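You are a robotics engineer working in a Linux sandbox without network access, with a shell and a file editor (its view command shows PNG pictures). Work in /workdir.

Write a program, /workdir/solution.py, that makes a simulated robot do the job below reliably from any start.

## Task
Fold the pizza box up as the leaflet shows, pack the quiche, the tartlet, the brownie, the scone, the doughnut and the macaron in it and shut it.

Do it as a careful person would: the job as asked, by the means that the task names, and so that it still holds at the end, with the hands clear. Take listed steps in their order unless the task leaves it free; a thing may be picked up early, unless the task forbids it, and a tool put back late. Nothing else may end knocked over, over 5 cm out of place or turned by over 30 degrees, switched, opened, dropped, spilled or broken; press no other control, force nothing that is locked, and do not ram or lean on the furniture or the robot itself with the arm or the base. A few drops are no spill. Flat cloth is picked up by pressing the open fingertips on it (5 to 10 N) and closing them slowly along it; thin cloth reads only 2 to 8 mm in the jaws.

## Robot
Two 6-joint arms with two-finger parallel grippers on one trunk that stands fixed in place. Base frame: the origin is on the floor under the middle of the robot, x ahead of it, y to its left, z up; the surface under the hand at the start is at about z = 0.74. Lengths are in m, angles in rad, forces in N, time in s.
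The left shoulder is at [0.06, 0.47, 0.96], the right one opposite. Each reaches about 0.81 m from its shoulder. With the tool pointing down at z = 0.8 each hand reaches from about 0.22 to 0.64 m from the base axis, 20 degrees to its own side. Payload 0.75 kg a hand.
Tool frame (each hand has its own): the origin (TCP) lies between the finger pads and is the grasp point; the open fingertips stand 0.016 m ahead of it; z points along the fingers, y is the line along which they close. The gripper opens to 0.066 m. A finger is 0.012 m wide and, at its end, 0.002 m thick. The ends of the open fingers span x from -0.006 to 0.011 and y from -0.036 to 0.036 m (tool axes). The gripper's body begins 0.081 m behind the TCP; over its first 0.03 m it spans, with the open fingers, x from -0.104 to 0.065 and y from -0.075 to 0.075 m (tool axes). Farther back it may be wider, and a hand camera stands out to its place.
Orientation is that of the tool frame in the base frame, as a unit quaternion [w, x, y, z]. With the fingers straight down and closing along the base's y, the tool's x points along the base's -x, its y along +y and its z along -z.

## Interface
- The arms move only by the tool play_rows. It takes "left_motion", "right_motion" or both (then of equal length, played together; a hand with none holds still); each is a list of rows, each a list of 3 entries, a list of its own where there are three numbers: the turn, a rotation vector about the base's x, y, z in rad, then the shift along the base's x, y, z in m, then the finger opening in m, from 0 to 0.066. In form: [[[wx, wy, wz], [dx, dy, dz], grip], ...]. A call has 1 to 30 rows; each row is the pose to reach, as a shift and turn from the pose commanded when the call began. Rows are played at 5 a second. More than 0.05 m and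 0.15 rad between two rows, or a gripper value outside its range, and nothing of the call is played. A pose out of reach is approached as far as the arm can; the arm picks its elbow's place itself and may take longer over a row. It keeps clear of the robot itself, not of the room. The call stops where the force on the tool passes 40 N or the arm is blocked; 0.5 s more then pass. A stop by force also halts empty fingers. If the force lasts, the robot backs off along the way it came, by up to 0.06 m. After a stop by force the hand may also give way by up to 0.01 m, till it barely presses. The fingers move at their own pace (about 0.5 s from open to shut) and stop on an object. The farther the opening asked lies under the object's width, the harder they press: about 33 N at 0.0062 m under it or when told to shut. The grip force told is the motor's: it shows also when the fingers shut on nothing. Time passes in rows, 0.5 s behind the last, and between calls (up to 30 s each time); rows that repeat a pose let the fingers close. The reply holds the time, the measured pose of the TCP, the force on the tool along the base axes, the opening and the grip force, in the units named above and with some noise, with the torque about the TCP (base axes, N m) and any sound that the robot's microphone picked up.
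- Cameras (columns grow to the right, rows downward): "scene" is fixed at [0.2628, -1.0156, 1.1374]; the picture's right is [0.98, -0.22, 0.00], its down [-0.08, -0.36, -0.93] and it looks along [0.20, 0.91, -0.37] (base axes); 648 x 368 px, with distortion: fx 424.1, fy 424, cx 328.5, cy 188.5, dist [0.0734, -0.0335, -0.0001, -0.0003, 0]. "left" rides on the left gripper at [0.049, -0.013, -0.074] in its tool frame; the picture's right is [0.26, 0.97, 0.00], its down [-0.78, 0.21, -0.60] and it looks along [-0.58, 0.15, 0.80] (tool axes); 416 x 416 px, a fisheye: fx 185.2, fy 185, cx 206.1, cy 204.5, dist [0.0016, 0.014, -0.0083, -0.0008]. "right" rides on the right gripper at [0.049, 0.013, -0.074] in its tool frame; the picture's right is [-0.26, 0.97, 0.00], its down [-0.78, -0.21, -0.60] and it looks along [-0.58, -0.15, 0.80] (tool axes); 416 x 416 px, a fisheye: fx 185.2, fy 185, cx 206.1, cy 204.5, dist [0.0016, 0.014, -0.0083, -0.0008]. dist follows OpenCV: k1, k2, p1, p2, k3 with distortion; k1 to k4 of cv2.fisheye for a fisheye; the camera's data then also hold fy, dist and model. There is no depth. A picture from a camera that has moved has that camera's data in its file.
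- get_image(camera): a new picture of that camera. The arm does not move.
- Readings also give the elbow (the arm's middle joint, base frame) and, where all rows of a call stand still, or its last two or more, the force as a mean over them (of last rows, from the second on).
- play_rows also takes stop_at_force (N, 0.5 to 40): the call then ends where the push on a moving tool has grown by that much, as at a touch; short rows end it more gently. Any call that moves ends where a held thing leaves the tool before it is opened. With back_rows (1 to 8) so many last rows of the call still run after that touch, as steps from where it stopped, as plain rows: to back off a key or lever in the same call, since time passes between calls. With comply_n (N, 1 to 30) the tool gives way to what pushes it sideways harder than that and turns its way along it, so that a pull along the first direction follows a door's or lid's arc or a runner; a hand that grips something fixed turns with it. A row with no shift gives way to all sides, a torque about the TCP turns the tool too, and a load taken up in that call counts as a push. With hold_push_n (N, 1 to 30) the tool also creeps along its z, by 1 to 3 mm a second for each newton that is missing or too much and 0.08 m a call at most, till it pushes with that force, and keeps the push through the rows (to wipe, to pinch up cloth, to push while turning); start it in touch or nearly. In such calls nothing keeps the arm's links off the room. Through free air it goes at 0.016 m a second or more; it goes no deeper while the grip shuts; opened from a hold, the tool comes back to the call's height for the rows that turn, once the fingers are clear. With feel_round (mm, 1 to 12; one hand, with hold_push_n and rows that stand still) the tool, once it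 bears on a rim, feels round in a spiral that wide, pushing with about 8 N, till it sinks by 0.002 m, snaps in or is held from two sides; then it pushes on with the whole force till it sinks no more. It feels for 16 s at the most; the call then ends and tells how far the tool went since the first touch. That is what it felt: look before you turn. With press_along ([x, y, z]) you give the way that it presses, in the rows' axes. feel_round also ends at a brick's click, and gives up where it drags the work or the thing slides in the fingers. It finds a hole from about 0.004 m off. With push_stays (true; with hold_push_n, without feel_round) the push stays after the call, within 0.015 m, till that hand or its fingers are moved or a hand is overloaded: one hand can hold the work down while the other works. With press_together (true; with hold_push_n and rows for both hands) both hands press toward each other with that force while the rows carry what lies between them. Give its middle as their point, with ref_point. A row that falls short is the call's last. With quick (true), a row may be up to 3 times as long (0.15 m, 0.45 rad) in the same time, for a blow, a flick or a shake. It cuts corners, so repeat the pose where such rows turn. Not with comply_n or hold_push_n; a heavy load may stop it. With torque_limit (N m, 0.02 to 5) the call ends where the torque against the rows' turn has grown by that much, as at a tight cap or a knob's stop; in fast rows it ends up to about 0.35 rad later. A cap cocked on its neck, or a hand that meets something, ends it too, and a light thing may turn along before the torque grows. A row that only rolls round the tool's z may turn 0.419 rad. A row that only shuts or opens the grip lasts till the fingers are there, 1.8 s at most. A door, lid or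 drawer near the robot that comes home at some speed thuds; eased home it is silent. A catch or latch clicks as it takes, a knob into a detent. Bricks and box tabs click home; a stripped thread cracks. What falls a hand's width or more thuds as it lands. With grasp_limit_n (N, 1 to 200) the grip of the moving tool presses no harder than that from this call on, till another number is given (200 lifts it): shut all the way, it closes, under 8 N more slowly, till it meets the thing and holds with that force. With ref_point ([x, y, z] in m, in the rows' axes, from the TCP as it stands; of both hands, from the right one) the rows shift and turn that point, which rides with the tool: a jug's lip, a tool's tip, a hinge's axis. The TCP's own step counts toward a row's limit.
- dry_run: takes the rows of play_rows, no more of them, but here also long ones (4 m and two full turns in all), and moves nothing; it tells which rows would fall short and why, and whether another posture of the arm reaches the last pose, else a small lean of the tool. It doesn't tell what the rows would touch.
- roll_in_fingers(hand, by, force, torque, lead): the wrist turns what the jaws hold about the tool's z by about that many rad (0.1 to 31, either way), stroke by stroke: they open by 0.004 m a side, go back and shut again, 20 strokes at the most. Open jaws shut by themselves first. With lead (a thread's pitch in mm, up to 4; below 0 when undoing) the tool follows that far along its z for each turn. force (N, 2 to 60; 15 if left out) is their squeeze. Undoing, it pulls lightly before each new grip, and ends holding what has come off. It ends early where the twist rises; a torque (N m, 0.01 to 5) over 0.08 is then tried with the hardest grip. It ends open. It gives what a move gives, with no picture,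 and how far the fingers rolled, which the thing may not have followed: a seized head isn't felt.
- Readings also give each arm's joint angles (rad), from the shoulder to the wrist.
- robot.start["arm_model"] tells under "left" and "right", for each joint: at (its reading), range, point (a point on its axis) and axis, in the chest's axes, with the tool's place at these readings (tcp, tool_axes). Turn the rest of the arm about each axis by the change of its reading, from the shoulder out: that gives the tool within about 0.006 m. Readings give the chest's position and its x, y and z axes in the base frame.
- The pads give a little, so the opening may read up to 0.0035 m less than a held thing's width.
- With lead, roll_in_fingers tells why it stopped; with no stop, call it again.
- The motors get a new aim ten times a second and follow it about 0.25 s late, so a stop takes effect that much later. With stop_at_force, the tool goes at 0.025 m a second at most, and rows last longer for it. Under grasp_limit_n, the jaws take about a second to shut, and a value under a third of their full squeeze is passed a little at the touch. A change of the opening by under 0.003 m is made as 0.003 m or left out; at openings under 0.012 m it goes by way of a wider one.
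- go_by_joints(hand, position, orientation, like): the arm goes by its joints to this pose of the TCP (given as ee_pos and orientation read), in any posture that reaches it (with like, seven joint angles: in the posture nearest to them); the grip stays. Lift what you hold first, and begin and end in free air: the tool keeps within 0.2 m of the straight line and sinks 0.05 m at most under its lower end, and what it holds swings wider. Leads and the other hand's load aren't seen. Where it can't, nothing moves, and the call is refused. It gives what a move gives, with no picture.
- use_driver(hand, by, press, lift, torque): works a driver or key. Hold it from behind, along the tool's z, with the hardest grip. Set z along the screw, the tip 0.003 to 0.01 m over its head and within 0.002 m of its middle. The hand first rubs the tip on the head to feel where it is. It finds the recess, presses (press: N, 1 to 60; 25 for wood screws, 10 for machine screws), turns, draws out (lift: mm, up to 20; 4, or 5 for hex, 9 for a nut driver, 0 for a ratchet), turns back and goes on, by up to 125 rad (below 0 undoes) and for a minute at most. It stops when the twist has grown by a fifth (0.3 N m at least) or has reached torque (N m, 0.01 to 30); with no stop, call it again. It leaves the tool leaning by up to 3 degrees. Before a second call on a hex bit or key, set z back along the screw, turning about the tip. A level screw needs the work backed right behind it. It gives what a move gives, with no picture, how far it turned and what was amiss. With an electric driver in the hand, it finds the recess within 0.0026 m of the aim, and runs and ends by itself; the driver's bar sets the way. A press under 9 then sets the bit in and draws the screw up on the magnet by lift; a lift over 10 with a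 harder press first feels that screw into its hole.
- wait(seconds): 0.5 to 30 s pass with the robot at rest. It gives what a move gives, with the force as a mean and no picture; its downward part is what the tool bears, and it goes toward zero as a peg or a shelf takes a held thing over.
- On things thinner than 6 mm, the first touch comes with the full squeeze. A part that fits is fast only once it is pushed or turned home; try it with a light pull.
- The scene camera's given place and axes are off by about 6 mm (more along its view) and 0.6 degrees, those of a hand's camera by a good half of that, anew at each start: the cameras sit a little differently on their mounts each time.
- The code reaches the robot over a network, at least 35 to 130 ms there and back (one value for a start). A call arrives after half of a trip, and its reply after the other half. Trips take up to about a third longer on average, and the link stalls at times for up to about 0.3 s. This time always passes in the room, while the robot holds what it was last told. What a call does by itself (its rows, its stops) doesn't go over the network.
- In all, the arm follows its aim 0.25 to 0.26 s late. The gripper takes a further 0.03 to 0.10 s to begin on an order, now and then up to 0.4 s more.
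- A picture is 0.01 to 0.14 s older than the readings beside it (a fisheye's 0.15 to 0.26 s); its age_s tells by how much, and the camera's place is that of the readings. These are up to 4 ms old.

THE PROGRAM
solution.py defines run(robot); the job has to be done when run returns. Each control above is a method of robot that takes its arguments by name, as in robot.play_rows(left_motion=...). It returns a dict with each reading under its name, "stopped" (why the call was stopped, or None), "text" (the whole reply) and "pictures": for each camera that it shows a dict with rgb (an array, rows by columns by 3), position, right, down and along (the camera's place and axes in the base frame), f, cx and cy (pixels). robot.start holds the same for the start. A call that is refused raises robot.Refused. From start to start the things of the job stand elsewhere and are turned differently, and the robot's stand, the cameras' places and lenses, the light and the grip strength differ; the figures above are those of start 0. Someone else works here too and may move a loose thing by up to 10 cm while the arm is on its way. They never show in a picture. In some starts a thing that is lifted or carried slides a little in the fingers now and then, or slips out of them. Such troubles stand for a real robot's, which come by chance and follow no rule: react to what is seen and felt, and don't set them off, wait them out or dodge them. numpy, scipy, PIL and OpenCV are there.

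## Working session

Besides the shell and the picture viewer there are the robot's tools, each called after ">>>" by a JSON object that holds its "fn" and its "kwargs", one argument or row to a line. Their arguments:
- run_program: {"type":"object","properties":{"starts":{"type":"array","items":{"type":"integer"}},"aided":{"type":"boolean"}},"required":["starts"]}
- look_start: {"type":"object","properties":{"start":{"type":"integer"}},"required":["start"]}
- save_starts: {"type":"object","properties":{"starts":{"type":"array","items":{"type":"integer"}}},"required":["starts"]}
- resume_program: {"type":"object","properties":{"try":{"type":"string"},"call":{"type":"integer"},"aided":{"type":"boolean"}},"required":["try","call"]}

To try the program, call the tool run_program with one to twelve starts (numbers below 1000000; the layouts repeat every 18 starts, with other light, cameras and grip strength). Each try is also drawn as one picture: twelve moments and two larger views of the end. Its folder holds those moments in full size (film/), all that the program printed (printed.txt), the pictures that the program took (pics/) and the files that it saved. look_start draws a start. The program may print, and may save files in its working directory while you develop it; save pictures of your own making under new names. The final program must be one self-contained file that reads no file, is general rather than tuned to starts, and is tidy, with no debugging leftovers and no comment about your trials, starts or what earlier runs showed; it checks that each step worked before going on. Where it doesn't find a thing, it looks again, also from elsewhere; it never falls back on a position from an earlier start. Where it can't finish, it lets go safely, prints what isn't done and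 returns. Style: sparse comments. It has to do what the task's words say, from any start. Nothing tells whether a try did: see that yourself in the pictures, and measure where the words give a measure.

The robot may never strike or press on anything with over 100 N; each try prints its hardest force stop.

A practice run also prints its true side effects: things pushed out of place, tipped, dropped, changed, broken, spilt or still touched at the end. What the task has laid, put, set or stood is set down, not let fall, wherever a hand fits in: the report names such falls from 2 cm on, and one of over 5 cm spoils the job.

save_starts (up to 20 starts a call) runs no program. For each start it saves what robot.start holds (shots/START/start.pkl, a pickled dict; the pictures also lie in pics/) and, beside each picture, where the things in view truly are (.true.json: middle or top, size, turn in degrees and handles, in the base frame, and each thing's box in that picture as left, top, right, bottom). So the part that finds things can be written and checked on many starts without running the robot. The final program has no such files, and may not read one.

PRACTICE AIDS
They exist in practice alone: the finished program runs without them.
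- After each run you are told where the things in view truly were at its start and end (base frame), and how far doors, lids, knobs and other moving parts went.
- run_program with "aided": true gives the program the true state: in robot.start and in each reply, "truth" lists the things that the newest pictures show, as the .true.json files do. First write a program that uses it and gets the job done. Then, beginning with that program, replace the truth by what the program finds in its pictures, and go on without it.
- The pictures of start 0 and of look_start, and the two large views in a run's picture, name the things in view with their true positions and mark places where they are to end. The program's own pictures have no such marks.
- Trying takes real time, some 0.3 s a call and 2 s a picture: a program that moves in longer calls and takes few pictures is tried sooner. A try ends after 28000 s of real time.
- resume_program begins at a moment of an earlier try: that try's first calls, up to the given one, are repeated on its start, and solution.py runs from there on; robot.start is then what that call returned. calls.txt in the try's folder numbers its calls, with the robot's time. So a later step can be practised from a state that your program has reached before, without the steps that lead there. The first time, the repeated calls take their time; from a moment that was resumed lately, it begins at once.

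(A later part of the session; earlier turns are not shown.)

View /workdir/v/a.png

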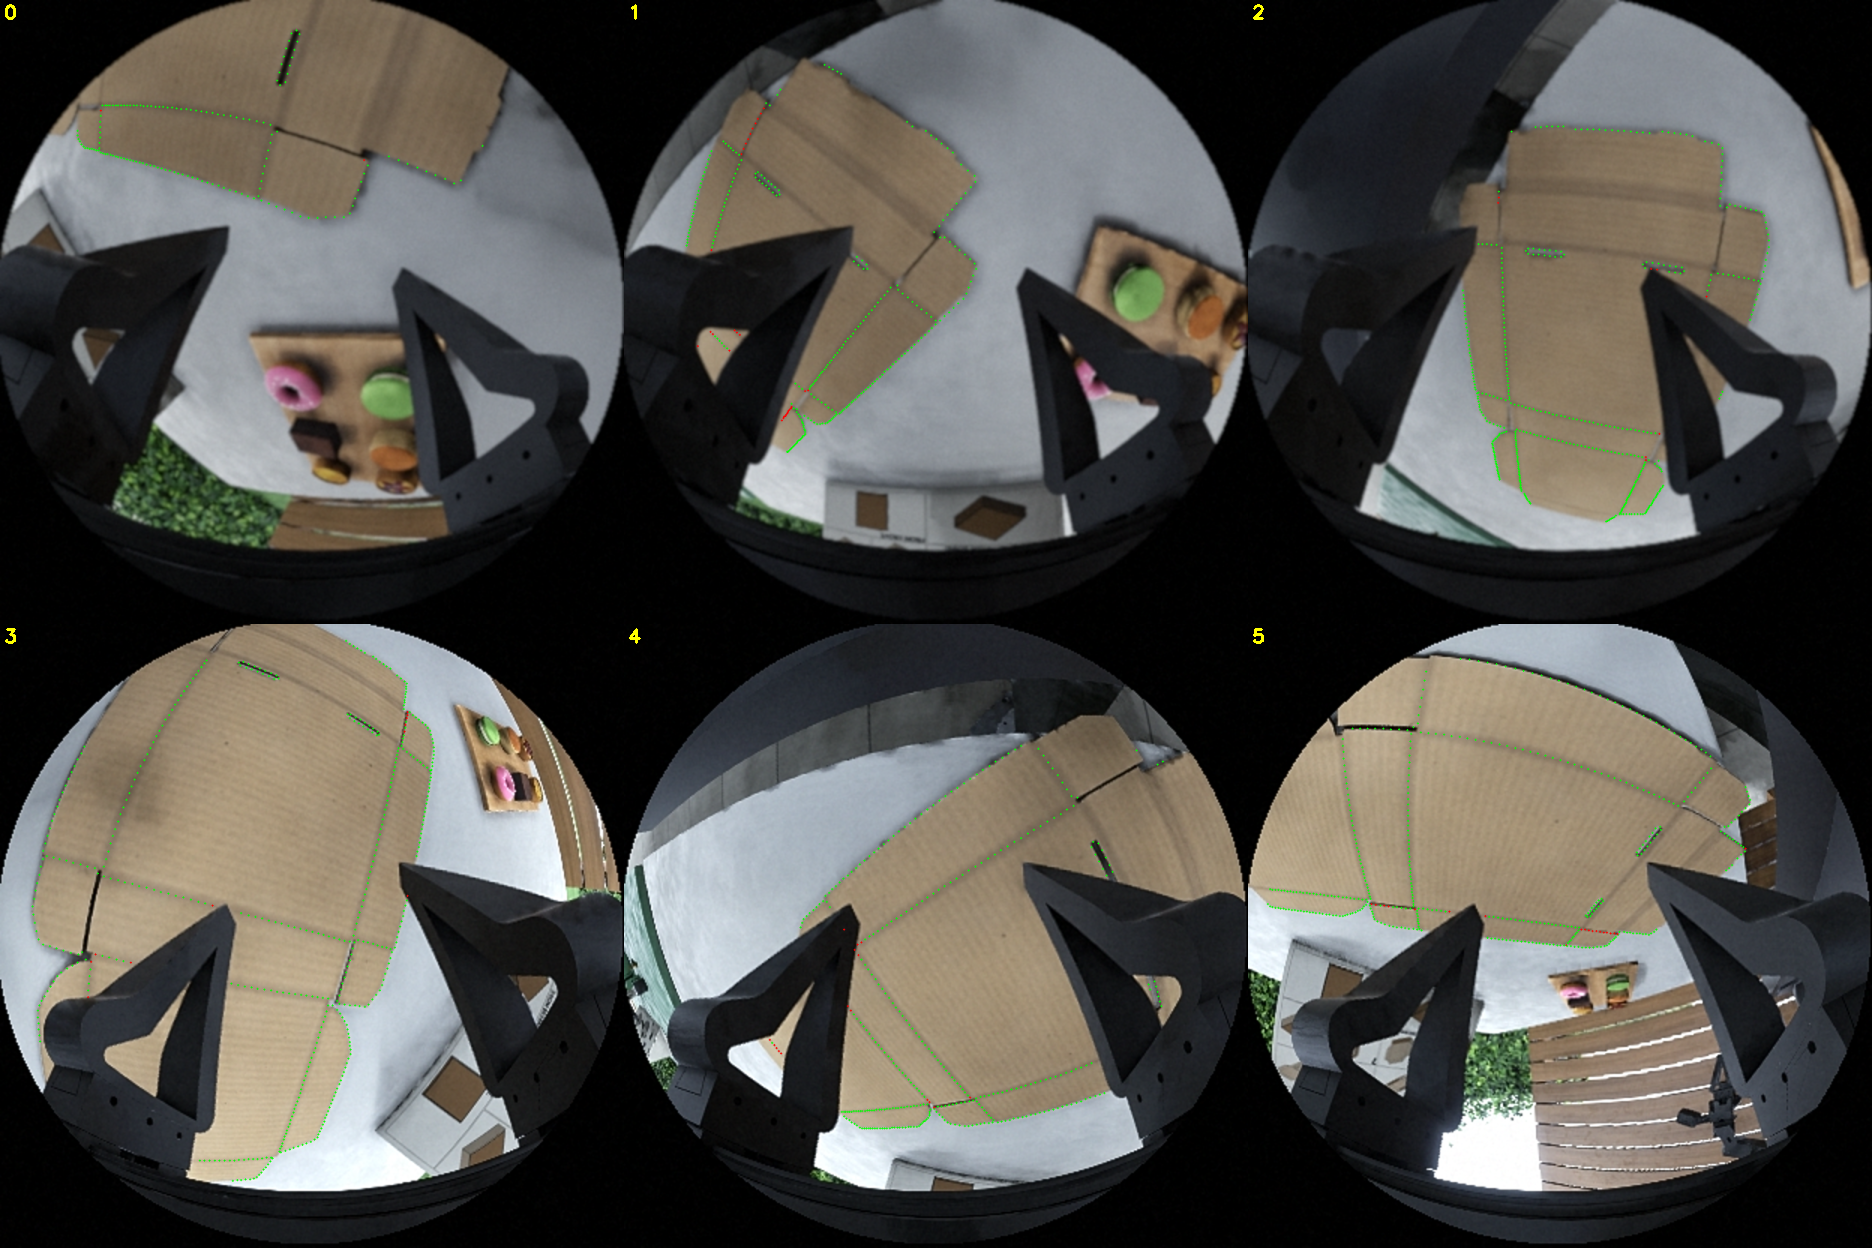

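```bash
cd /workdir && ls -la . src runs && cat src/base.py src/model.py
```

```text
.:
total 57728
drwxr-xr-x  8 agent agent     4096 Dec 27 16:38 .
drwxr-xr-x 22 root  root      4096 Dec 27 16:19 ..
-rw-r--r--  1 agent agent     1116 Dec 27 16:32 an1.py
-rw-r--r--  1 agent agent     1649 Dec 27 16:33 an2.py
-rw-r--r--  1 agent agent     2048 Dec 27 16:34 an3.py
-rw-r--r--  1 agent agent     1116 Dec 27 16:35 an4.py
-rw-r--r--  1 agent agent      814 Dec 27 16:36 an5.py
-rw-r--r--  1 agent agent     2742 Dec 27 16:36 an6.py
-rw-r--r--  1 agent agent      404 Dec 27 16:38 core.py
-rw-r--r--  1 agent agent     1181 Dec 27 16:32 dv.py
-rw-r--r--  1 agent agent     4725 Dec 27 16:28 fit0.pkl
-rw-r--r--  1 agent agent     5056 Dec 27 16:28 fit0.py
-rw-r--r--  1 agent agent 58998321 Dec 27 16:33 fit1.pkl
-rw-r--r--  1 agent agent     5367 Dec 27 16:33 fit1.py
-rw-r--r--  1 agent agent     1842 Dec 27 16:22 geo.py
-rw-r--r--  1 agent agent      101 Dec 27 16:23 kin.py
-rw-r--r--  1 agent agent     1052 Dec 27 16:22 lay.py
drwxr-xr-x  2 agent agent     4096 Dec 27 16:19 pics
drwxr-xr-x  8 agent agent     4096 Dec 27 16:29 runs
drwxr-xr-x 20 agent agent     4096 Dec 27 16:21 shots
-rw-r--r--  1 agent agent     7831 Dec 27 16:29 solution.py
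drwxr-xr-x  2 agent agent     4096 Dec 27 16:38 src
drwxr-xr-x  3 agent agent     4096 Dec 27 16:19 start0
-rw-r--r--  1 agent agent      937 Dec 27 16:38 t1.py
drwxr-xr-x  2 agent agent     4096 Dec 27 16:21 v

runs:
total 32
drwxr-xr-x 8 agent agent 4096 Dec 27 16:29 .
drwxr-xr-x 8 agent agent 4096 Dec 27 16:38 ..
drwxr-xr-x 4 agent agent 4096 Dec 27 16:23 002_start0
drwxr-xr-x 4 agent agent 4096 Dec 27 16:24 003_start0
drwxr-xr-x 4 agent agent 4096 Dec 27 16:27 004_start0
drwxr-xr-x 4 agent agent 4096 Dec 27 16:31 005_start0
drwxr-xr-x 4 agent agent 4096 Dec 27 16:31 005_start13
drwxr-xr-x 4 agent agent 4096 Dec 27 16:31 005_start7

src:
total 60
drwxr-xr-x 2 agent agent  4096 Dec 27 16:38 .
drwxr-xr-x 8 agent agent  4096 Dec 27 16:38 ..
-rw-r--r-- 1 agent agent  5327 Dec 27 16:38 arm.py
-rw-r--r-- 1 agent agent  5156 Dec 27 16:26 base.py
-rw-r--r-- 1 agent agent   549 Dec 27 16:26 devlog.py
-rw-r--r-- 1 agent agent  2791 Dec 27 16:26 exp1.py
-rw-r--r-- 1 agent agent  2126 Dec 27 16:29 exp2.py
-rw-r--r-- 1 agent agent  4603 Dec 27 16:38 model.py
-rw-r--r-- 1 agent agent 13517 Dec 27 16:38 track.py
import numpy as np
import cv2
from scipy.spatial.transform import Rotation as Rot

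HANDS = ('left', 'right')
SIGN = {'left': -1.0, 'right': 1.0}
SHOULDER = {'left': np.array([0.06, 0.47, 0.96]), 'right': np.array([0.06, -0.47, 0.96])}
UPPER, BEND, FORE, HAND = 0.3059, np.arctan2(0.06, 0.3), 0.3, 0.1997
Q_LOW = np.array([-3.05, -1.81, 0.04, -3.05, -1.83, -3.05])
Q_HIGH = np.array([3.05, 1.22, 3.10, 3.05, 2.19, 3.05])
EX, EY, EZ = np.eye(3)


def vec(*a):
    return np.array(a, float)


def unit(v):
    v = np.asarray(v, float)
    return v / np.linalg.norm(v)


def rotv(w):
    return Rot.from_rotvec(w).as_matrix()


def logr(R):
    return Rot.from_matrix(R).as_rotvec()


def rx(a):
    c, s = np.cos(a), np.sin(a)
    return np.array([[1, 0, 0], [0, c, -s], [0, s, c]])


def ry(a):
    c, s = np.cos(a), np.sin(a)
    return np.array([[c, 0, s], [0, 1, 0], [-s, 0, c]])


def rz(a):
    c, s = np.cos(a), np.sin(a)
    return np.array([[c, -s, 0], [s, c, 0], [0, 0, 1]])


def frame(R=np.eye(3), p=(0, 0, 0)):
    T = np.eye(4)
    T[:3, :3], T[:3, 3] = R, p
    return T


def inv(T):
    return frame(T[:3, :3].T, -T[:3, :3].T @ T[:3, 3])


def apply(T, P):
    return np.asarray(P, float) @ T[:3, :3].T + T[:3, 3]


def wrap(a):
    return (a + np.pi) % (2 * np.pi) - np.pi


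def blend(A, B, t):
    return frame(rotv(t * logr(B[:3, :3] @ A[:3, :3].T)) @ A[:3, :3], A[:3, 3] + t * (B[:3, 3] - A[:3, 3]))


def chain(hand, q):
    """Tool pose, and a point on and the direction of each joint's axis."""
    s = SIGN[hand]
    R0 = rz(s * q[0])
    p0 = SHOULDER[hand]
    p2 = p0 + R0 @ ry(q[1] + BEND) @ EZ * UPPER
    R2 = R0 @ ry(q[1] + q[2] - np.pi / 2)
    p4 = p2 + R2[:, 0] * FORE
    R3 = R2 @ rx(s * q[3])
    R4 = R3 @ ry(q[4])
    T = frame(R4 @ rx(s * q[5]) @ ry(np.pi / 2), p4 + R4[:, 0] * HAND)
    axes = np.array([s * EZ, R0[:, 1], R0[:, 1], s * R2[:, 0], R3[:, 1], s * R4[:, 0]])
    return T, np.array([p0, p0, p2, p4, p4, p4]), axes


def fk(hand, q):
    return chain(hand, q)[0]


def jacobian(hand, q, point=None):
    T, P, A = chain(hand, q)
    return np.vstack([np.cross(A, (T[:3, 3] if point is None else point) - P).T, A.T])


def stretch(hand, T):
    return np.linalg.norm(T[:3, 3] - HAND * T[:3, 2] - SHOULDER[hand])


def ik(hand, T, near=None):
    s = SIGN[hand]
    w = T[:3, 3] - HAND * T[:3, 2] - SHOULDER[hand]
    d = min(np.linalg.norm(w), UPPER + FORE - 1e-4)
    yaw = np.arctan2(w[1], w[0])
    lean = np.arctan2(np.hypot(w[0], w[1]), w[2])
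    q1 = lean - np.arccos((UPPER**2 + d * d - FORE**2) / (2 * UPPER * d)) - BEND
    q2 = np.pi - np.arccos((UPPER**2 + FORE**2 - d * d) / (2 * UPPER * FORE)) + BEND
    M = (rz(yaw) @ ry(q1 + q2 - np.pi / 2)).T @ T[:3, :3] @ ry(-np.pi / 2)
    a, b, c = np.arctan2(M[1, 0], -M[2, 0]), np.arccos(np.clip(M[0, 0], -1, 1)), np.arctan2(M[0, 1], M[0, 2])
    if near is not None and abs(s * a - near[3]) > abs(s * wrap(a + np.pi) - near[3]):
        a, b, c = wrap(a + np.pi), -b, wrap(c + np.pi)
    q = np.array([s * yaw, q1, q2, s * a, b, s * c])
    if near is not None:
        q[5] = near[5] + wrap(q[5] - near[5])
    return q


def rays(cam, uv):
    """Unit rays of pixels, in the camera's axes."""
    x = (np.asarray(uv, float).reshape(-1, 2) - [cam['cx'], cam['cy']]) / [cam['f'], cam['fy']]
    k = cam['dist']
    if cam['model'] == 'fisheye':
        td = np.linalg.norm(x, axis=1)
        t = td.copy()
        for _ in range(8):
            t = td / (1 + k[0] * t**2 + k[1] * t**4 + k[2] * t**6 + k[3] * t**8)
        return np.c_[x * (np.sin(t) / np.maximum(td, 1e-9))[:, None], np.cos(t)]
    p = cv2.undistortPoints(x[:, None], np.eye(3), np.array(k, float))[:, 0]
    d = np.c_[p, np.ones(len(p))]
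    return d / np.linalg.norm(d, axis=1)[:, None]


def pixels(cam, q):
    """Pixels of points given in the camera's axes."""
    k = cam['dist']
    if cam['model'] == 'fisheye':
        r = np.hypot(q[:, 0], q[:, 1])
        t = np.minimum(np.arctan2(r, q[:, 2]), 1.45)
        td = t * (1 + k[0] * t**2 + k[1] * t**4 + k[2] * t**6 + k[3] * t**8)
        x = q[:, :2] * (td / np.maximum(r, 1e-12))[:, None]
    else:
        x = q[:, :2] / np.maximum(q[:, 2:], 1e-3)
        r2 = np.minimum((x**2).sum(1), 1.5)
        a, b = x[:, 0], x[:, 1]
        s = 1 + k[0] * r2 + k[1] * r2**2 + k[4] * r2**3
        x = np.c_[a * s + 2 * k[2] * a * b + k[3] * (r2 + 2 * a * a), b * s + k[2] * (r2 + 2 * b * b) + 2 * k[3] * a * b]
    return x * [cam['f'], cam['fy']] + [cam['cx'], cam['cy']]


def camera_frame(cam):
    M = np.array([cam['right'], cam['down'], cam['along']], float).T
    return frame(Rot.from_matrix(M).as_matrix(), cam['position'])


def tool_frame(reply, hand):
    w, x, y, z = reply[hand + '_orientation']
    return frame(Rot.from_quat([x, y, z, w]).as_matrix(), reply[hand + '_ee_pos'])


def joints(reply, hand):
    return np.delete(np.array(reply[hand + '_joint angles'], float), 2)


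def aim(along, camera_side):
    """Tool axes from the way the fingers point and the side that the camera is on."""
    z = unit(along)
    x = unit(camera_side - z * np.dot(camera_side, z))
    return np.array([x, np.cross(z, x), z]).T


# The box's own frame: x toward its left side, y toward its front, z up from the middle of the card.
TABLE, CARD = 0.74, 0.003


def make_panels():
    def mirrored(points):
        return points + [(-x, y) for x, y in points[::-1]]

    panels = {'base': (None, (0, 0), (1, 0), mirrored([(.0965, -.1015), (.0965, .1015)]))}
    for name, parent, at, way, half in [
            ('front', 'base', .1015, 1, [(.098, .1015), (.098, .1515)]),
            ('top', 'front', .1515, 1, [(.094, .1515), (.094, .1585)]),
            ('inner', 'top', .1585, 1, [(.0935, .1585), (.091, .2058)]),
            ('back', 'base', -.1015, -1, [(.097, -.1515), (.097, -.1015)]),
            ('lid', 'back', -.1515, -1, [(.092, -.345), (.092, -.1515)]),
            ('flap', 'lid', -.345, -1, [(.075, -.3866), (.0874, -.345)])]:
        panels[name] = (parent, (0, at), (0, way), mirrored(half))
    for s, tag in ((1, '+'), (-1, '-')):
        for name, parent, at, way, shape in [
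                ('side', 'base', (.0965, 0), (1, 0), [(.0965, -.098), (.1461, -.098), (.1461, .098), (.0965, .098)]),
                ('front ear', 'side' + tag, (.12, .098), (0, 1),
                 [(.0998, .098), (.1461, .098), (.1461, .1325), (.1349, .1575), (.0998, .1575)]),
                ('back ear', 'side' + tag, (.12, -.098), (0, -1),
                 [(.0995, -.1551), (.1344, -.1551), (.1443, -.1351), (.1443, -.098), (.0995, -.098)]),
                ('wing', 'lid', (.092, -.25), (1, 0),
                 [(.092, -.3384), (.1338, -.3217), (.1338, -.2024), (.1162, -.172), (.1, -.1587), (.092, -.155)])]:
            panels[name + tag] = (parent, (s * at[0], at[1]), (s * way[0], way[1]), [(s * x, y) for x, y in shape[::s]])
    return panels


PANELS = make_panels()
NAMES = list(PANELS)
HINGES = NAMES[1:]
CUT, HOLE, FOLD = range(3)


def lineage(name):
    return [] if name == 'base' else lineage(PANELS[name][0]) + [name]


def make_marks():
    """Points along every edge and crease: panel, kind, hinge, place, outward direction."""
    marks = []

    def add(name, kind, hinge, a, b):
        a, b = vec(*a, 0), vec(*b, 0)
        n = max(1, int(np.linalg.norm(b - a) / 0.005))
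        for t in (np.arange(n) + 0.5) / n:
            marks.append((NAMES.index(name), kind, hinge, a + t * (b - a), np.cross(unit(b - a), EZ)))

    for name, (_, _, _, shape) in PANELS.items():
        near = [n for n in HINGES if n == name or PANELS[n][0] == name]
        for a, b in zip(shape, shape[1:] + shape[:1]):
            on = [n for n in near if all(abs(np.dot(np.subtract(p, PANELS[n][1]), PANELS[n][2])) < 1e-4 for p in (a, b))]
            if on:
                add(name, FOLD, NAMES.index(on[0]), a, b)
            elif name == 'inner' and a[1] == b[1]:
                for x0, x1, y in ((.091, .073, .2058), (.068, .038, .2087), (.033, -.033, .2058),
                                  (-.038, -.068, .2087), (-.073, -.091, .2058)):
                    add(name, CUT, 0, (x0, y), (x1, y))
            else:
                add(name, CUT, 0, a, b)
    for x0, x1 in ((.035, .0715), (-.0715, -.035)):
        slot = [(x0, .092), (x0, .0973), (x1, .0973), (x1, .092)]
        for a, b in zip(slot, slot[1:] + slot[:1]):
            add('base', HOLE, 0, a, b)
    return [np.array(column) for column in zip(*marks)]


MARK_PANEL, MARK_KIND, MARK_HINGE, MARK_AT, MARK_OUT = make_marks()
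MOVED_BY = np.array([[h in lineage(n) for h in HINGES] for n in NAMES])


def panel_frames(box, angles):
    """For each panel, the transform from its place in the flat blank to its place in the room."""
    frames = {'base': box}
    for name in HINGES:
        parent, at, way, _ = PANELS[name]
        R = rotv(np.cross(vec(*way, 0), EZ) * angles[name])
        frames[name] = frames[parent] @ frame(R, vec(*at, 0) - R @ vec(*at, 0))
    return frames


def first_hit(frames, eye, directions, skip=None):
    """Distance along each ray to the nearest panel."""
    best = np.full(len(directions), np.inf)
    for k, name in enumerate(NAMES):
        back = inv(frames[name])
        o, d = apply(back, eye), directions @ back[:3, :3].T
        t = (np.sign(o[2]) * CARD / 2 - o[2]) / np.where(np.abs(d[:, 2]) < 1e-9, 1e-9, d[:, 2])
        p = o[:2] + d[:, :2] * t[:, None]
        shape = np.array(PANELS[name][3])
        side = np.roll(shape, -1, 0) - shape
        across = side[:, 0] * (p[:, 1:] - shape[:, 1]) - side[:, 1] * (p[:, :1] - shape[:, 0])
        inside = (t > 0) & (across > 0).all(1)
        if skip is not None:
            inside &= skip != k
        best[inside] = np.minimum(best, t)[inside]
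    return best
```

```bash
cd /workdir && cat src/track.py src/arm.py src/devlog.py dv.py core.py t1.py
```

```text
MOUNT = {h: frame(Rot.from_matrix([[-s * .2556, -.7758, -.5768], [.9667, -s * .205, -s * .1528],
                                   [0, -.5967, .8024]]).as_matrix(), (.0488, s * .0128, -.0732))
         for h, s in SIGN.items()}
OPEN, TIP = 0.066, vec(0.0034, 0, 0.016)
PLAY = vec(5, 2, 4, 5, 5, 7) * 1e-3
LOCAL = vec(4, 3, 5, 8, 8, 8) * 1e-3


def sample(image, uv, order=1):
    uv = uv.astype(np.float32)
    flat = uv.reshape(len(uv), -1, 2)
    return cv2.remap(image, flat[..., 0], flat[..., 1], order).reshape(uv.shape[:-1] + image.shape[2:])


def peak(values, steps):
    j = values[:, 1:-1].argmax(1) + 1
    i = np.arange(len(j))
    a, b, c = values[i, j - 1], values[i, j], values[i, j + 1]
    shift = np.clip(0.5 * (a - c) / np.minimum(a - 2 * b + c, -1e-6), -1, 1)
    return steps[j] + shift * (steps[1] - steps[0]), np.where((b >= a) & (b >= c), b, 0)


class View:
    """A picture, with the arm's readings that go with it."""

    def __init__(self, cam, hand, q=None, way=None, read=None):
        self.cam, self.hand, self.q, self.way, self.read = cam, hand, q, way, read
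        rgb = cam['rgb'].astype(np.float32)
        self.rgb = rgb
        bright = rgb.mean(2)
        grey = (bright > 0.5 * np.percentile(bright, 90)) & (rgb.max(2) < 250)
        grey &= np.abs(np.log((rgb[..., 0] + 1) / (rgb[..., 2] + 1))) < 0.27
        grey &= np.abs(np.log((2 * rgb[..., 1] + 1) / (rgb[..., 0] + rgb[..., 2] + 1))) < 0.08
        white = np.median(rgb[grey] / bright[grey, None], 0) if grey.sum() > 300 else np.ones(3)
        self.rgb = rgb = cv2.GaussianBlur(rgb / white.astype(np.float32), (0, 0), 0.7)
        self.brown = rgb[..., 0] - rgb[..., 2]
        self.bright = rgb.mean(2)
        self.chroma = self.brown / (rgb[..., 0] + rgb[..., 2] + 12)
        dark = ((self.bright < 105) & (self.chroma < 0.075)).astype(np.uint8)
        self.robot = cv2.dilate(cv2.morphologyEx(dark, cv2.MORPH_OPEN, np.ones((5, 5))), np.ones((7, 7)))
        y, x = np.indices(dark.shape)
        self.robot[[0, -1]] = self.robot[:, [0, -1]] = 1
        if hand in HANDS:
            self.robot[np.hypot(x - cam['cx'], y - cam['cy']) > 195] = 1

    def clear(self, uv):
        h, w = self.robot.shape
        inside = (uv > 0).all(-1) & (uv[..., 0] < w - 1) & (uv[..., 1] < h - 1)
        return inside & (sample(self.robot, uv, 0) == 0)

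    def project(self, C, points):
        return pixels(self.cam, (points - C[:3, 3]) @ C[:3, :3])

    def normals(self, C, points, along, out):
        """Pixels, the edges' outward normals in the picture, and pixels per metre of a shift."""
        uv = self.project(C, points)
        J = np.stack([(self.project(C, points + e * 1e-4) - uv) / 1e-4 for e in np.eye(3)], 2)
        t = np.einsum('nij,nj->ni', J, along)
        n = np.c_[-t[:, 1], t[:, 0]] / (np.linalg.norm(t, axis=1)[:, None] + 1e-9)
        grad = np.einsum('ni,nij->nj', n, J)
        flip = np.where((grad * out).sum(1) < 0, -1, 1)[:, None]
        return uv, n * flip, grad * flip, t

    def profile(self, image, uv, n, t, steps):
        spread = t[:, None, None] * vec(-0.0016, 0, 0.0016)[:, None]
        return sample(image, uv[:, None, None] + steps[:, None, None] * n[:, None, None] + spread).mean(2)


class World:
    """Kalman filter over the box's pose, its creases, and the errors of both arms and their cameras."""

    def __init__(self):
        sizes = [('box', vec(.1, .1, .5)), ('angles', np.full(len(HINGES), 1e-3)), ('scene', vec(.008, .008, .008, .005, .005, .008))]
        for h in HANDS:
            sizes += [(h + 'offset', vec(.03, .012, .02, .05, .05, .05)), (h + 'local', LOCAL), (h + 'play', PLAY / 2),
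                      (h + 'mount', vec(.004, .004, .004, .003, .003, .003))]
        ends = np.cumsum([len(s) for _, s in sizes])
        self.at = {name: np.arange(e - len(s), e) for (name, s), e in zip(sizes, ends)}
        self.x = np.zeros(ends[-1])
        self.P = np.diag(np.concatenate([s for _, s in sizes])**2)
        self.anchor = {h: np.zeros(6) for h in HANDS}
        for h in HANDS:
            self.x[self.at[h + 'play']] = PLAY

    def get(self, name):
        return self.x[self.at[name]]

    @property
    def box(self):
        x, y, yaw = self.get('box')
        return frame(rz(yaw), (x, y, TABLE + CARD / 2))

    @property
    def angles(self):
        return dict(zip(HINGES, self.get('angles')))

    def frames(self, **changed):
        return panel_frames(self.box, {**self.angles, **changed})

    def forget(self, index, value, spread):
        self.x[index] = value
        self.P[index, :] = self.P[:, index] = 0
        self.P[index, index] = np.square(spread)

    def set_angle(self, name, value, spread=0.15):
        self.forget(self.at['angles'][HINGES.index(name)], value, spread)

    def loosen(self, shift=0.003, turn=0.015):
        i = self.at['box']
        self.P[i, i] += vec(shift, shift, turn)**2

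    def memory(self, hand, q):
        return np.exp(-np.linalg.norm((q - self.anchor[hand]) * [1, 1, 1, .5, .5, .3]) / 0.7)

    def error(self, hand, q, way):
        """True joint angles less those read."""
        return self.get(hand + 'offset') + self.get(hand + 'local') * self.memory(hand, q) - self.get(hand + 'play') * way

    def tool(self, hand, q, way, read):
        return fk(hand, q + self.error(hand, q, way)) @ inv(fk(hand, q)) @ read

    def arrive(self, hand, q):
        a, i = self.memory(hand, q), self.at[hand + 'local']
        self.x[i] *= a
        self.P[i, :] *= a
        self.P[:, i] *= a
        self.P[i, i] += (1 - a * a) * LOCAL**2 + 0.0007**2
        self.anchor[hand] = q

    def mount(self, hand):
        m = self.get(hand + 'mount')
        return MOUNT[hand] @ frame(rotv(m[:3]), m[3:])

    def camera(self, view):
        if view.hand == 'scene':
            m = self.get('scene')
            return camera_frame(view.cam) @ frame(rotv(m[:3]), m[3:])
        return self.tool(view.hand, view.q, view.way, view.read) @ self.mount(view.hand)

    def arm_rows(self, H, hand, q, way, points, grad):
        """How a measurement grad . point changes with the joint errors, for points that ride on the hand."""
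        _, on, axes = chain(hand, q + self.error(hand, q, way))
        lever = np.stack([(np.cross(a, points - p) * grad).sum(1) for p, a in zip(on, axes)], 1)
        H[:, self.at[hand + 'offset']] = H[:, self.at[hand + 'local']] = lever
        H[:, self.at[hand + 'play']] = -lever * way

    def camera_rows(self, view, C, points, grad):
        H = np.zeros((len(points), len(self.x)))
        if view.hand != 'scene':
            self.arm_rows(H, view.hand, view.q, view.way, points, -grad)
        i = self.at['scene' if view.hand == 'scene' else view.hand + 'mount']
        H[:, i] = -np.c_[np.cross(points - C[:3, 3], grad) @ C[:3, :3], grad @ C[:3, :3]]
        return H

    def update(self, measure, rounds):
        """Iterated robust update; measure(k) gives residuals, their rows and their spread."""
        x0, info = self.x.copy(), np.linalg.inv(self.P)
        for k in range(rounds):
            r, H, sigma, scale = measure(k)
            step = np.zeros(len(x0))
            for _ in range(4):
                w = 1 / sigma**2 / (1 + ((r - H @ step) / scale)**2)
                A = info + H.T @ (H * w[:, None])
                step = np.linalg.solve(A, H.T @ (w * r) - info @ (self.x - x0))
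            self.x = self.x + step
        self.P = np.linalg.inv(A)

    def marks(self, view, frames):
        """The edges and creases that this picture should show."""
        C = self.camera(view)
        eye = C[:3, 3]
        T = np.array([frames[n] for n in NAMES])[MARK_PANEL]
        up, out = T[:, :3, 2], np.einsum('nij,nj->ni', T[:, :3, :3], MARK_OUT)
        points = np.einsum('nij,nj->ni', T[:, :3, :3], MARK_AT) + T[:, :3, 3]
        face = np.sign(((eye - points) * up).sum(1))
        points = points + up * face[:, None] * CARD / 2
        uv, n, grad, t = view.normals(C, points, np.cross(up, out), out)
        far = np.linalg.norm(points - eye, axis=1)
        sight = (points - eye) / far[:, None]
        ok = view.clear(uv) & (sight @ C[:3, 2] > 0.3) & (first_hit(frames, eye, sight, MARK_PANEL) > far - 0.004)
        ok &= ((grad * out).sum(1) > 150) & (np.abs((sight * up).sum(1)) > 0.12)
        free = np.isinf(first_hit(frames, eye, rays(view.cam, uv + 2.5 * n) @ C[:3, :3].T))
        rim = -(grad * up).sum(1) * face * CARD > 1.0
        bend = np.array([0] + [np.arccos(min(1, frames[h][:3, 2] @ frames[PANELS[h][0]][:3, 2])) for h in HINGES])[MARK_HINGE]
        crease = (MARK_KIND == FOLD) & (bend < 0.1) & (MARK_PANEL == MARK_HINGE) & (face > 0)
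        crease &= ~np.isin(MARK_HINGE, [NAMES.index('top'), NAMES.index('inner'), NAMES.index('front')])
        ok &= (MARK_KIND == HOLE) | crease | free & ((MARK_KIND == CUT) | (bend > 0.5)) | (MARK_KIND == CUT) & rim
        return C, [a[ok] for a in (MARK_PANEL, points, uv, n, grad, t, crease)]

    def edges(self, view, frames, reach):
        C, (panel, points, uv, n, grad, t, crease) = self.marks(view, frames)
        if len(uv) < 3:
            return np.zeros(0), np.zeros((0, len(self.x))), np.zeros(0, bool), panel, crease
        H = self.camera_rows(view, C, points, grad)
        H[:, self.at['box']] = np.c_[grad[:, :2], np.cross(points - self.box[:3, 3], grad)[:, 2]]
        for k, name in enumerate(HINGES):
            _, at, way, _ = PANELS[name]
            axis = frames[name][:3, :3] @ np.cross(vec(*way, 0), EZ)
            H[:, self.at['angles'][k]] = MOVED_BY[panel, k] * (np.cross(axis, points - apply(frames[name], vec(*at, 0))) * grad).sum(1)
        radius = np.clip(2 + 2.5 * np.sqrt(((H @ self.P) * H).sum(1)), 2.5, reach)
        steps = np.arange(-np.ceil(radius.max()) - 4.5, np.ceil(radius.max()) + 4.6, 0.5)
        brown = view.profile(view.brown, uv, n, t, steps)
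        bright = view.profile(view.bright, uv, n, t, steps)
        drop = (brown[:, 7:-9] - brown[:, 9:-7]) / (0.5 * brown[:, 4:-12].clip(0) + 25)
        dip = (0.5 * (bright[:, :-16] + bright[:, 16:]) + np.minimum(bright[:, :-16], bright[:, 16:])) / 1.5
        dip = (dip * 0.75 - bright[:, 8:-8]) / (bright[:, 8:-8] + 20) * 4
        steps = steps[8:-8]
        strength = np.where(crease[:, None], dip, drop) * (1 - 0.4 * (steps / radius[:, None])**2)
        r, best = peak(np.where(np.abs(steps) <= radius[:, None] + 0.5, strength, 0), steps)
        found = (best > 0.09) & view.clear(uv + r[:, None] * n) & ~(crease & (radius > 6))
        self.debug = (uv, n, r, found)
        return r, H, found, panel, crease

    def see(self, view, reach=20):
        """Refine everything from a picture; gives the share of the expected edges that were found in place."""
        if view.hand != 'scene':
            self.arrive(view.hand, view.q)
        reaches = [reach]
        while reaches[-1] > 3:
            reaches.append(max(3, reaches[-1] * 0.6))
        reaches.append(3)

        def measure(k):
            r, H, found, _, crease = self.edges(view, self.frames(), reaches[k])
            return r[found], H[found], np.where(crease[found], 1.8, 1.2), max(0.6, reaches[k] / 5)

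        self.update(measure, len(reaches))
        return self.agreement(view)

    def agreement(self, view, names=NAMES, **changed):
        r, _, found, panel, crease = self.edges(view, self.frames(**changed), 3)
        mine = np.isin(panel, [NAMES.index(n) for n in names]) & ~crease
        return (found & mine & (np.abs(r) < 1.5)).sum(), mine.sum()

    def see_fingers(self, view, width):
        """Find where the camera sits on its hand from the outline of the fingertips."""
        points, along, out = [], [], []
        for s in (-1, 1):
            a, b = vec(.0083, s * width / 2, .016), vec(-.0015, s * width / 2, .016)
            points += [a + (b - a) * t for t in (.2, .35, .5, .65, .8)]
            along, out = along + [EX] * 5, out + [EZ] * 5
            for t in np.linspace(.002, .026, 7):
                d, e = vec(.2046, s * .4148, -1), vec(-.35, s * .0945, -1)
                points += [a + d * t + vec(0, s * .0021, 0), b + e * t]
                along, out = along + [d, e], out + [EX, -EX]
        points, along, out = np.array(points), np.array(along), np.array(out)
        i = self.at[view.hand + 'mount']
        level = np.log(view.bright + 20)
        C = self.mount(view.hand)
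        uv, n, grad, t = view.normals(C, points, along, out)
        grid = np.arange(-2.8, 2.81, 0.2)
        shifts = np.stack(np.meshgrid(grid, grid, grid[::2]), -1).reshape(-1, 3) * np.sqrt(np.diag(self.P)[i[3:]])
        at = uv + (-shifts @ (grad @ C[:3, :3]).T)[..., None] * n
        score = np.clip(sample(level, at + 1.5 * n) - sample(level, at - 1.5 * n), -0.1, 0.35).mean(1)
        if score.max() < 0.2:
            return False
        start = shifts[score.argmax()]

        def measure(k):
            C = self.mount(view.hand)
            uv, n, grad, t = view.normals(C, points, along, out)
            H = np.zeros((len(points), len(self.x)))
            H[:, i] = -np.c_[np.cross(points - C[:3, 3], grad) @ C[:3, :3], grad @ C[:3, :3]]
            guess = H[:, i[3:]] @ start * (k == 0)
            steps = np.arange(-3.5, 3.6, 0.5)
            v = view.profile(view.bright, uv + guess[:, None] * n, n, t * 0.5, steps)
            r, best = peak(v[:, 2:] - v[:, :-2], steps[1:-1])
            return (r + guess)[best > 10], H[best > 10], 1.0, 3.0 if k == 0 else 0.7

        self.update(measure, 4)
        return True


FRICTION = vec(3, 12.5, 8.5, 3.5, 3, 4.5) * 1e-3


class Trouble(Exception):
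    pass


def sag(hand, q):
    T, on, axes = chain(hand, q)
    return (np.cross(T[:3, 3] - 0.1 * T[:3, 2] - on, EZ) * axes).sum(1) * vec(0, .044, .04, .09, .06, 0)


def reachable(hand, T, near=None, margin=0.0):
    q = ik(hand, T, near)
    return stretch(hand, T) < 0.597 - margin and (q > Q_LOW + 0.08).all() and (q < Q_HIGH - 0.08).all()


class Arm:
    """Plays true tool poses, allowing for the arm's sag, friction and measured errors."""

    def __init__(self, hand, world, reply):
        self.hand, self.world = hand, world
        self.way, self.trim, self.grip = np.zeros(6), np.zeros(6), OPEN
        self.take(reply)
        self.resync()

    def take(self, reply):
        self.read = tool_frame(reply, self.hand)
        self.q = joints(reply, self.hand)
        if stretch(self.hand, self.read) < 0.59 and abs(self.q[4]) > 0.3:
            self.q = ik(self.hand, self.read, self.q)
        self.width = reply[self.hand + '_grip_width']
        self.force = np.array(reply.get(self.hand + '_mean force', reply[self.hand + '_wrist_force']))

    def resync(self):
        self.goal = self.pose
        self.wanted = self.q.copy()
        self.trim = np.zeros(6)
        self.command = fk(self.hand, self.q + sag(self.hand, self.q) + FRICTION * self.way)

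    @property
    def pose(self):
        return self.world.tool(self.hand, self.q, self.way, self.read)

    def rows(self, poses, grips):
        """Rows for the poses, and the state of the arm after each."""
        rows, way, wanted = [], self.way, self.wanted
        for T, grip in zip(poses, grips):
            q = ik(self.hand, T, wanted)
            step = q - self.world.error(self.hand, q, way) - wanted
            way = np.clip(way + step / 0.0015, -1, 1)
            wanted = q - self.world.error(self.hand, q, way)
            C = fk(self.hand, wanted + sag(self.hand, wanted) + FRICTION * way + self.trim)
            rows.append((C, grip, way, wanted, T))
        return rows

    def line(self, T, step=0.03, turn=0.1, start=None):
        A = self.goal if start is None else start
        n = int(max(np.linalg.norm(T[:3, 3] - A[:3, 3]) / step, np.linalg.norm(logr(T[:3, :3] @ A[:3, :3].T)) / turn)) + 1
        return [blend(A, T, k / n) for k in range(1, n + 1)]


class Body:
    def __init__(self, robot):
        self.robot, self.world = robot, World()
        self.arm = {h: Arm(h, self.world, robot.start) for h in HANDS}
        self.sounds = []

    def take(self, reply):
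        self.reply = reply
        for arm in self.arm.values():
            arm.take(reply)
        self.sounds += [str(v) for k, v in reply.items() if 'sound' in k or 'hear' in k]

    def play(self, paths, grips=None, **options):
        """Move the hands along lists of true poses; a grip is one opening or one for each pose."""
        count = max(map(len, paths.values()))
        plans = {}
        for h, poses in paths.items():
            grip = (grips or {}).get(h, self.arm[h].grip)
            grip = list(grip) if np.ndim(grip) else [grip] * len(poses)
            pad = count - len(poses)
            plans[h] = self.arm[h].rows(list(poses) + [poses[-1]] * pad, grip + [grip[-1]] * pad)
        for first in range(0, count, 30):
            motion = {}
            for h, plan in plans.items():
                A = self.arm[h].command
                motion[h + '_motion'] = [[logr(C[:3, :3] @ A[:3, :3].T).tolist(), (C[:3, 3] - A[:3, 3]).tolist(),
                                          float(np.clip(g, 0, OPEN))] for C, g, *_ in plan[first:first + 30]]
            reply = self.robot.play_rows(**motion, **options)
            self.take(reply)
            for h, plan in plans.items():
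                arm = self.arm[h]
                arm.command, arm.grip, arm.way, arm.wanted, arm.goal = plan[first:first + 30][-1]
            short = [v for k, v in reply.items() if 'out of reach' in k]
            if reply['stopped'] or short:
                print('stopped:', reply['stopped'], *short)
                for h in plans:
                    self.arm[h].resync()
                return False
        return True

    def settle(self, hand, tolerance=0.001, tries=3):
        """In free air: trim the command until the hand is where it was sent."""
        arm = self.arm[hand]
        for _ in range(tries):
            miss = arm.wanted - arm.q
            off = apply(arm.pose, TIP) - apply(arm.goal, TIP)
            if np.linalg.norm(off) < tolerance and np.abs(miss).max() < 0.02:
                break
            arm.trim = np.clip(arm.trim + 0.9 * miss, -0.04, 0.04)
            arm.wanted = arm.q.copy()
            if not self.play({hand: [arm.goal]}):
                return False
        return True

    def move(self, hand, T, grip=None, step=0.03, exact=None, **options):
        arm = self.arm[hand]
        done = self.play({hand: arm.line(T, step)}, None if grip is None else {hand: grip}, **options)
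        return done and (exact is None or self.settle(hand, exact))

    def picture(self, camera):
        cam = self.robot.get_image(camera=camera)['pictures'][camera]
        if camera == 'scene':
            return View(cam, camera)
        arm = self.arm[camera]
        return View(cam, camera, arm.q, arm.way, arm.read)


import pickle as _pk


class Logged:
    def __init__(self, robot):
        self.r, self.log = robot, []
        self.start, self.Refused = robot.start, robot.Refused
        self.log.append(('start', {}, robot.start, None))
        self.note = None

    def __getattr__(self, name):
        def call(**kw):
            r = getattr(self.r, name)(**kw)
            self.log.append((name, kw, r, self.note))
            self.note = None
            return r
        return call

    def save(self):
        _pk.dump(self.log, open('log.pkl', 'wb'))
import sys;sys.path.insert(0,'/workdir/src')
import pickle,glob,numpy as np,cv2
np.set_printoptions(precision=4,suppress=True,linewidth=170)
def load(n,st=None):
    d=glob.glob(f'/workdir/runs/{int(n):03d}_start{"*" if st is None else st}')[0]
    return pickle.load(open(d+'/log.pkl','rb'))
def shots(L):
    out=[];last=L[0][2]
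    for i,(name,kw,r,note) in enumerate(L):
        if 'clock' in r: last=r
        if name=='get_image':
            out.append(dict(i=i,cam=kw['camera'],pic=r['pictures'][kw['camera']],read=last,truth={t['name']:t for t in r.get('truth',[])},note=note))
    return out
def sheet(ims,cols,path='/workdir/v/a.png',scale=1,labels=None):
    ims=[cv2.resize(np.ascontiguousarray(i),None,fx=scale,fy=scale,interpolation=cv2.INTER_CUBIC if scale>=1 else cv2.INTER_AREA) for i in ims]
    H=max(i.shape[0] for i in ims);W=max(i.shape[1] for i in ims)
    rows=(len(ims)+cols-1)//cols
    S=np.zeros((rows*H,cols*W,3),np.uint8)
    for k,i in enumerate(ims):
        cv2.putText(i,str(k if labels is None else labels[k]),(4,18),0,0.6,(255,255,0),2)
        S[k//cols*H:k//cols*H+i.shape[0],k%cols*W:k%cols*W+i.shape[1]]=i
    cv2.imwrite(path,S[:,:,::-1])
from dv import *
for _f in ('base','model','track','arm'): exec(open(f'/workdir/src/{_f}.py').read())
def draw(W,view,k=2):
    W.edges(view,W.frames(),3);uv,n,r,f=W.debug
    im=cv2.resize(view.cam['rgb'],None,fx=k,fy=k,interpolation=cv2.INTER_CUBIC)
    for a,ok,rr in zip(uv,f,r): cv2.circle(im,tuple(((a+.5)*k).astype(int).tolist()),1,(0,255,0) if ok and abs(rr)<1.5 else (255,0,0),-1)
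    return im
from core import *
import time
for st,b in ((0,(-1.1,0.4348,-0.1712)),(7,(31.6,0.384,-0.092)),(13,(8,0.407,-0.22))):
    L=load(5,st);W=World();W.forget(W.at['box'],[b[1],b[2],np.radians(b[0])],[.002,.002,.01])
    ims=[];out=[];t0=time.time()
    for s in shots(L):
        h=s['cam'];q=joints(s['read'],h);j=s['i']-2
        while 'clock' not in L[j][2]: j-=1
        A=tool_frame(L[j][2],h);B=tool_frame(s['read'],h)
        way=np.tanh((ik(h,B,q)-ik(h,blend(A,B,0.85),q))/0.01)
        v=View(s['pic'],h,q,way,B);T0=W.tool(h,q,way,B)
        ok=W.see_fingers(v,0.066);a=W.see(v);T1=W.tool(h,q,way,B)
        out.append(f"{h[0]}{int(ok)} {a[0]}/{a[1]} {np.linalg.norm((T1-T0)[:3,3])*1e3:.1f}");ims.append(draw(W,v))
    print(st,round(time.time()-t0,1),' | '.join(out))
    for k in W.at:
        if 'local' not in k and k not in ('angles','scene'): print('  ',k,(W.get(k)*1e3).round(1))
    if st==7: sheet(ims[0:44:8],3,scale=0.75)
```

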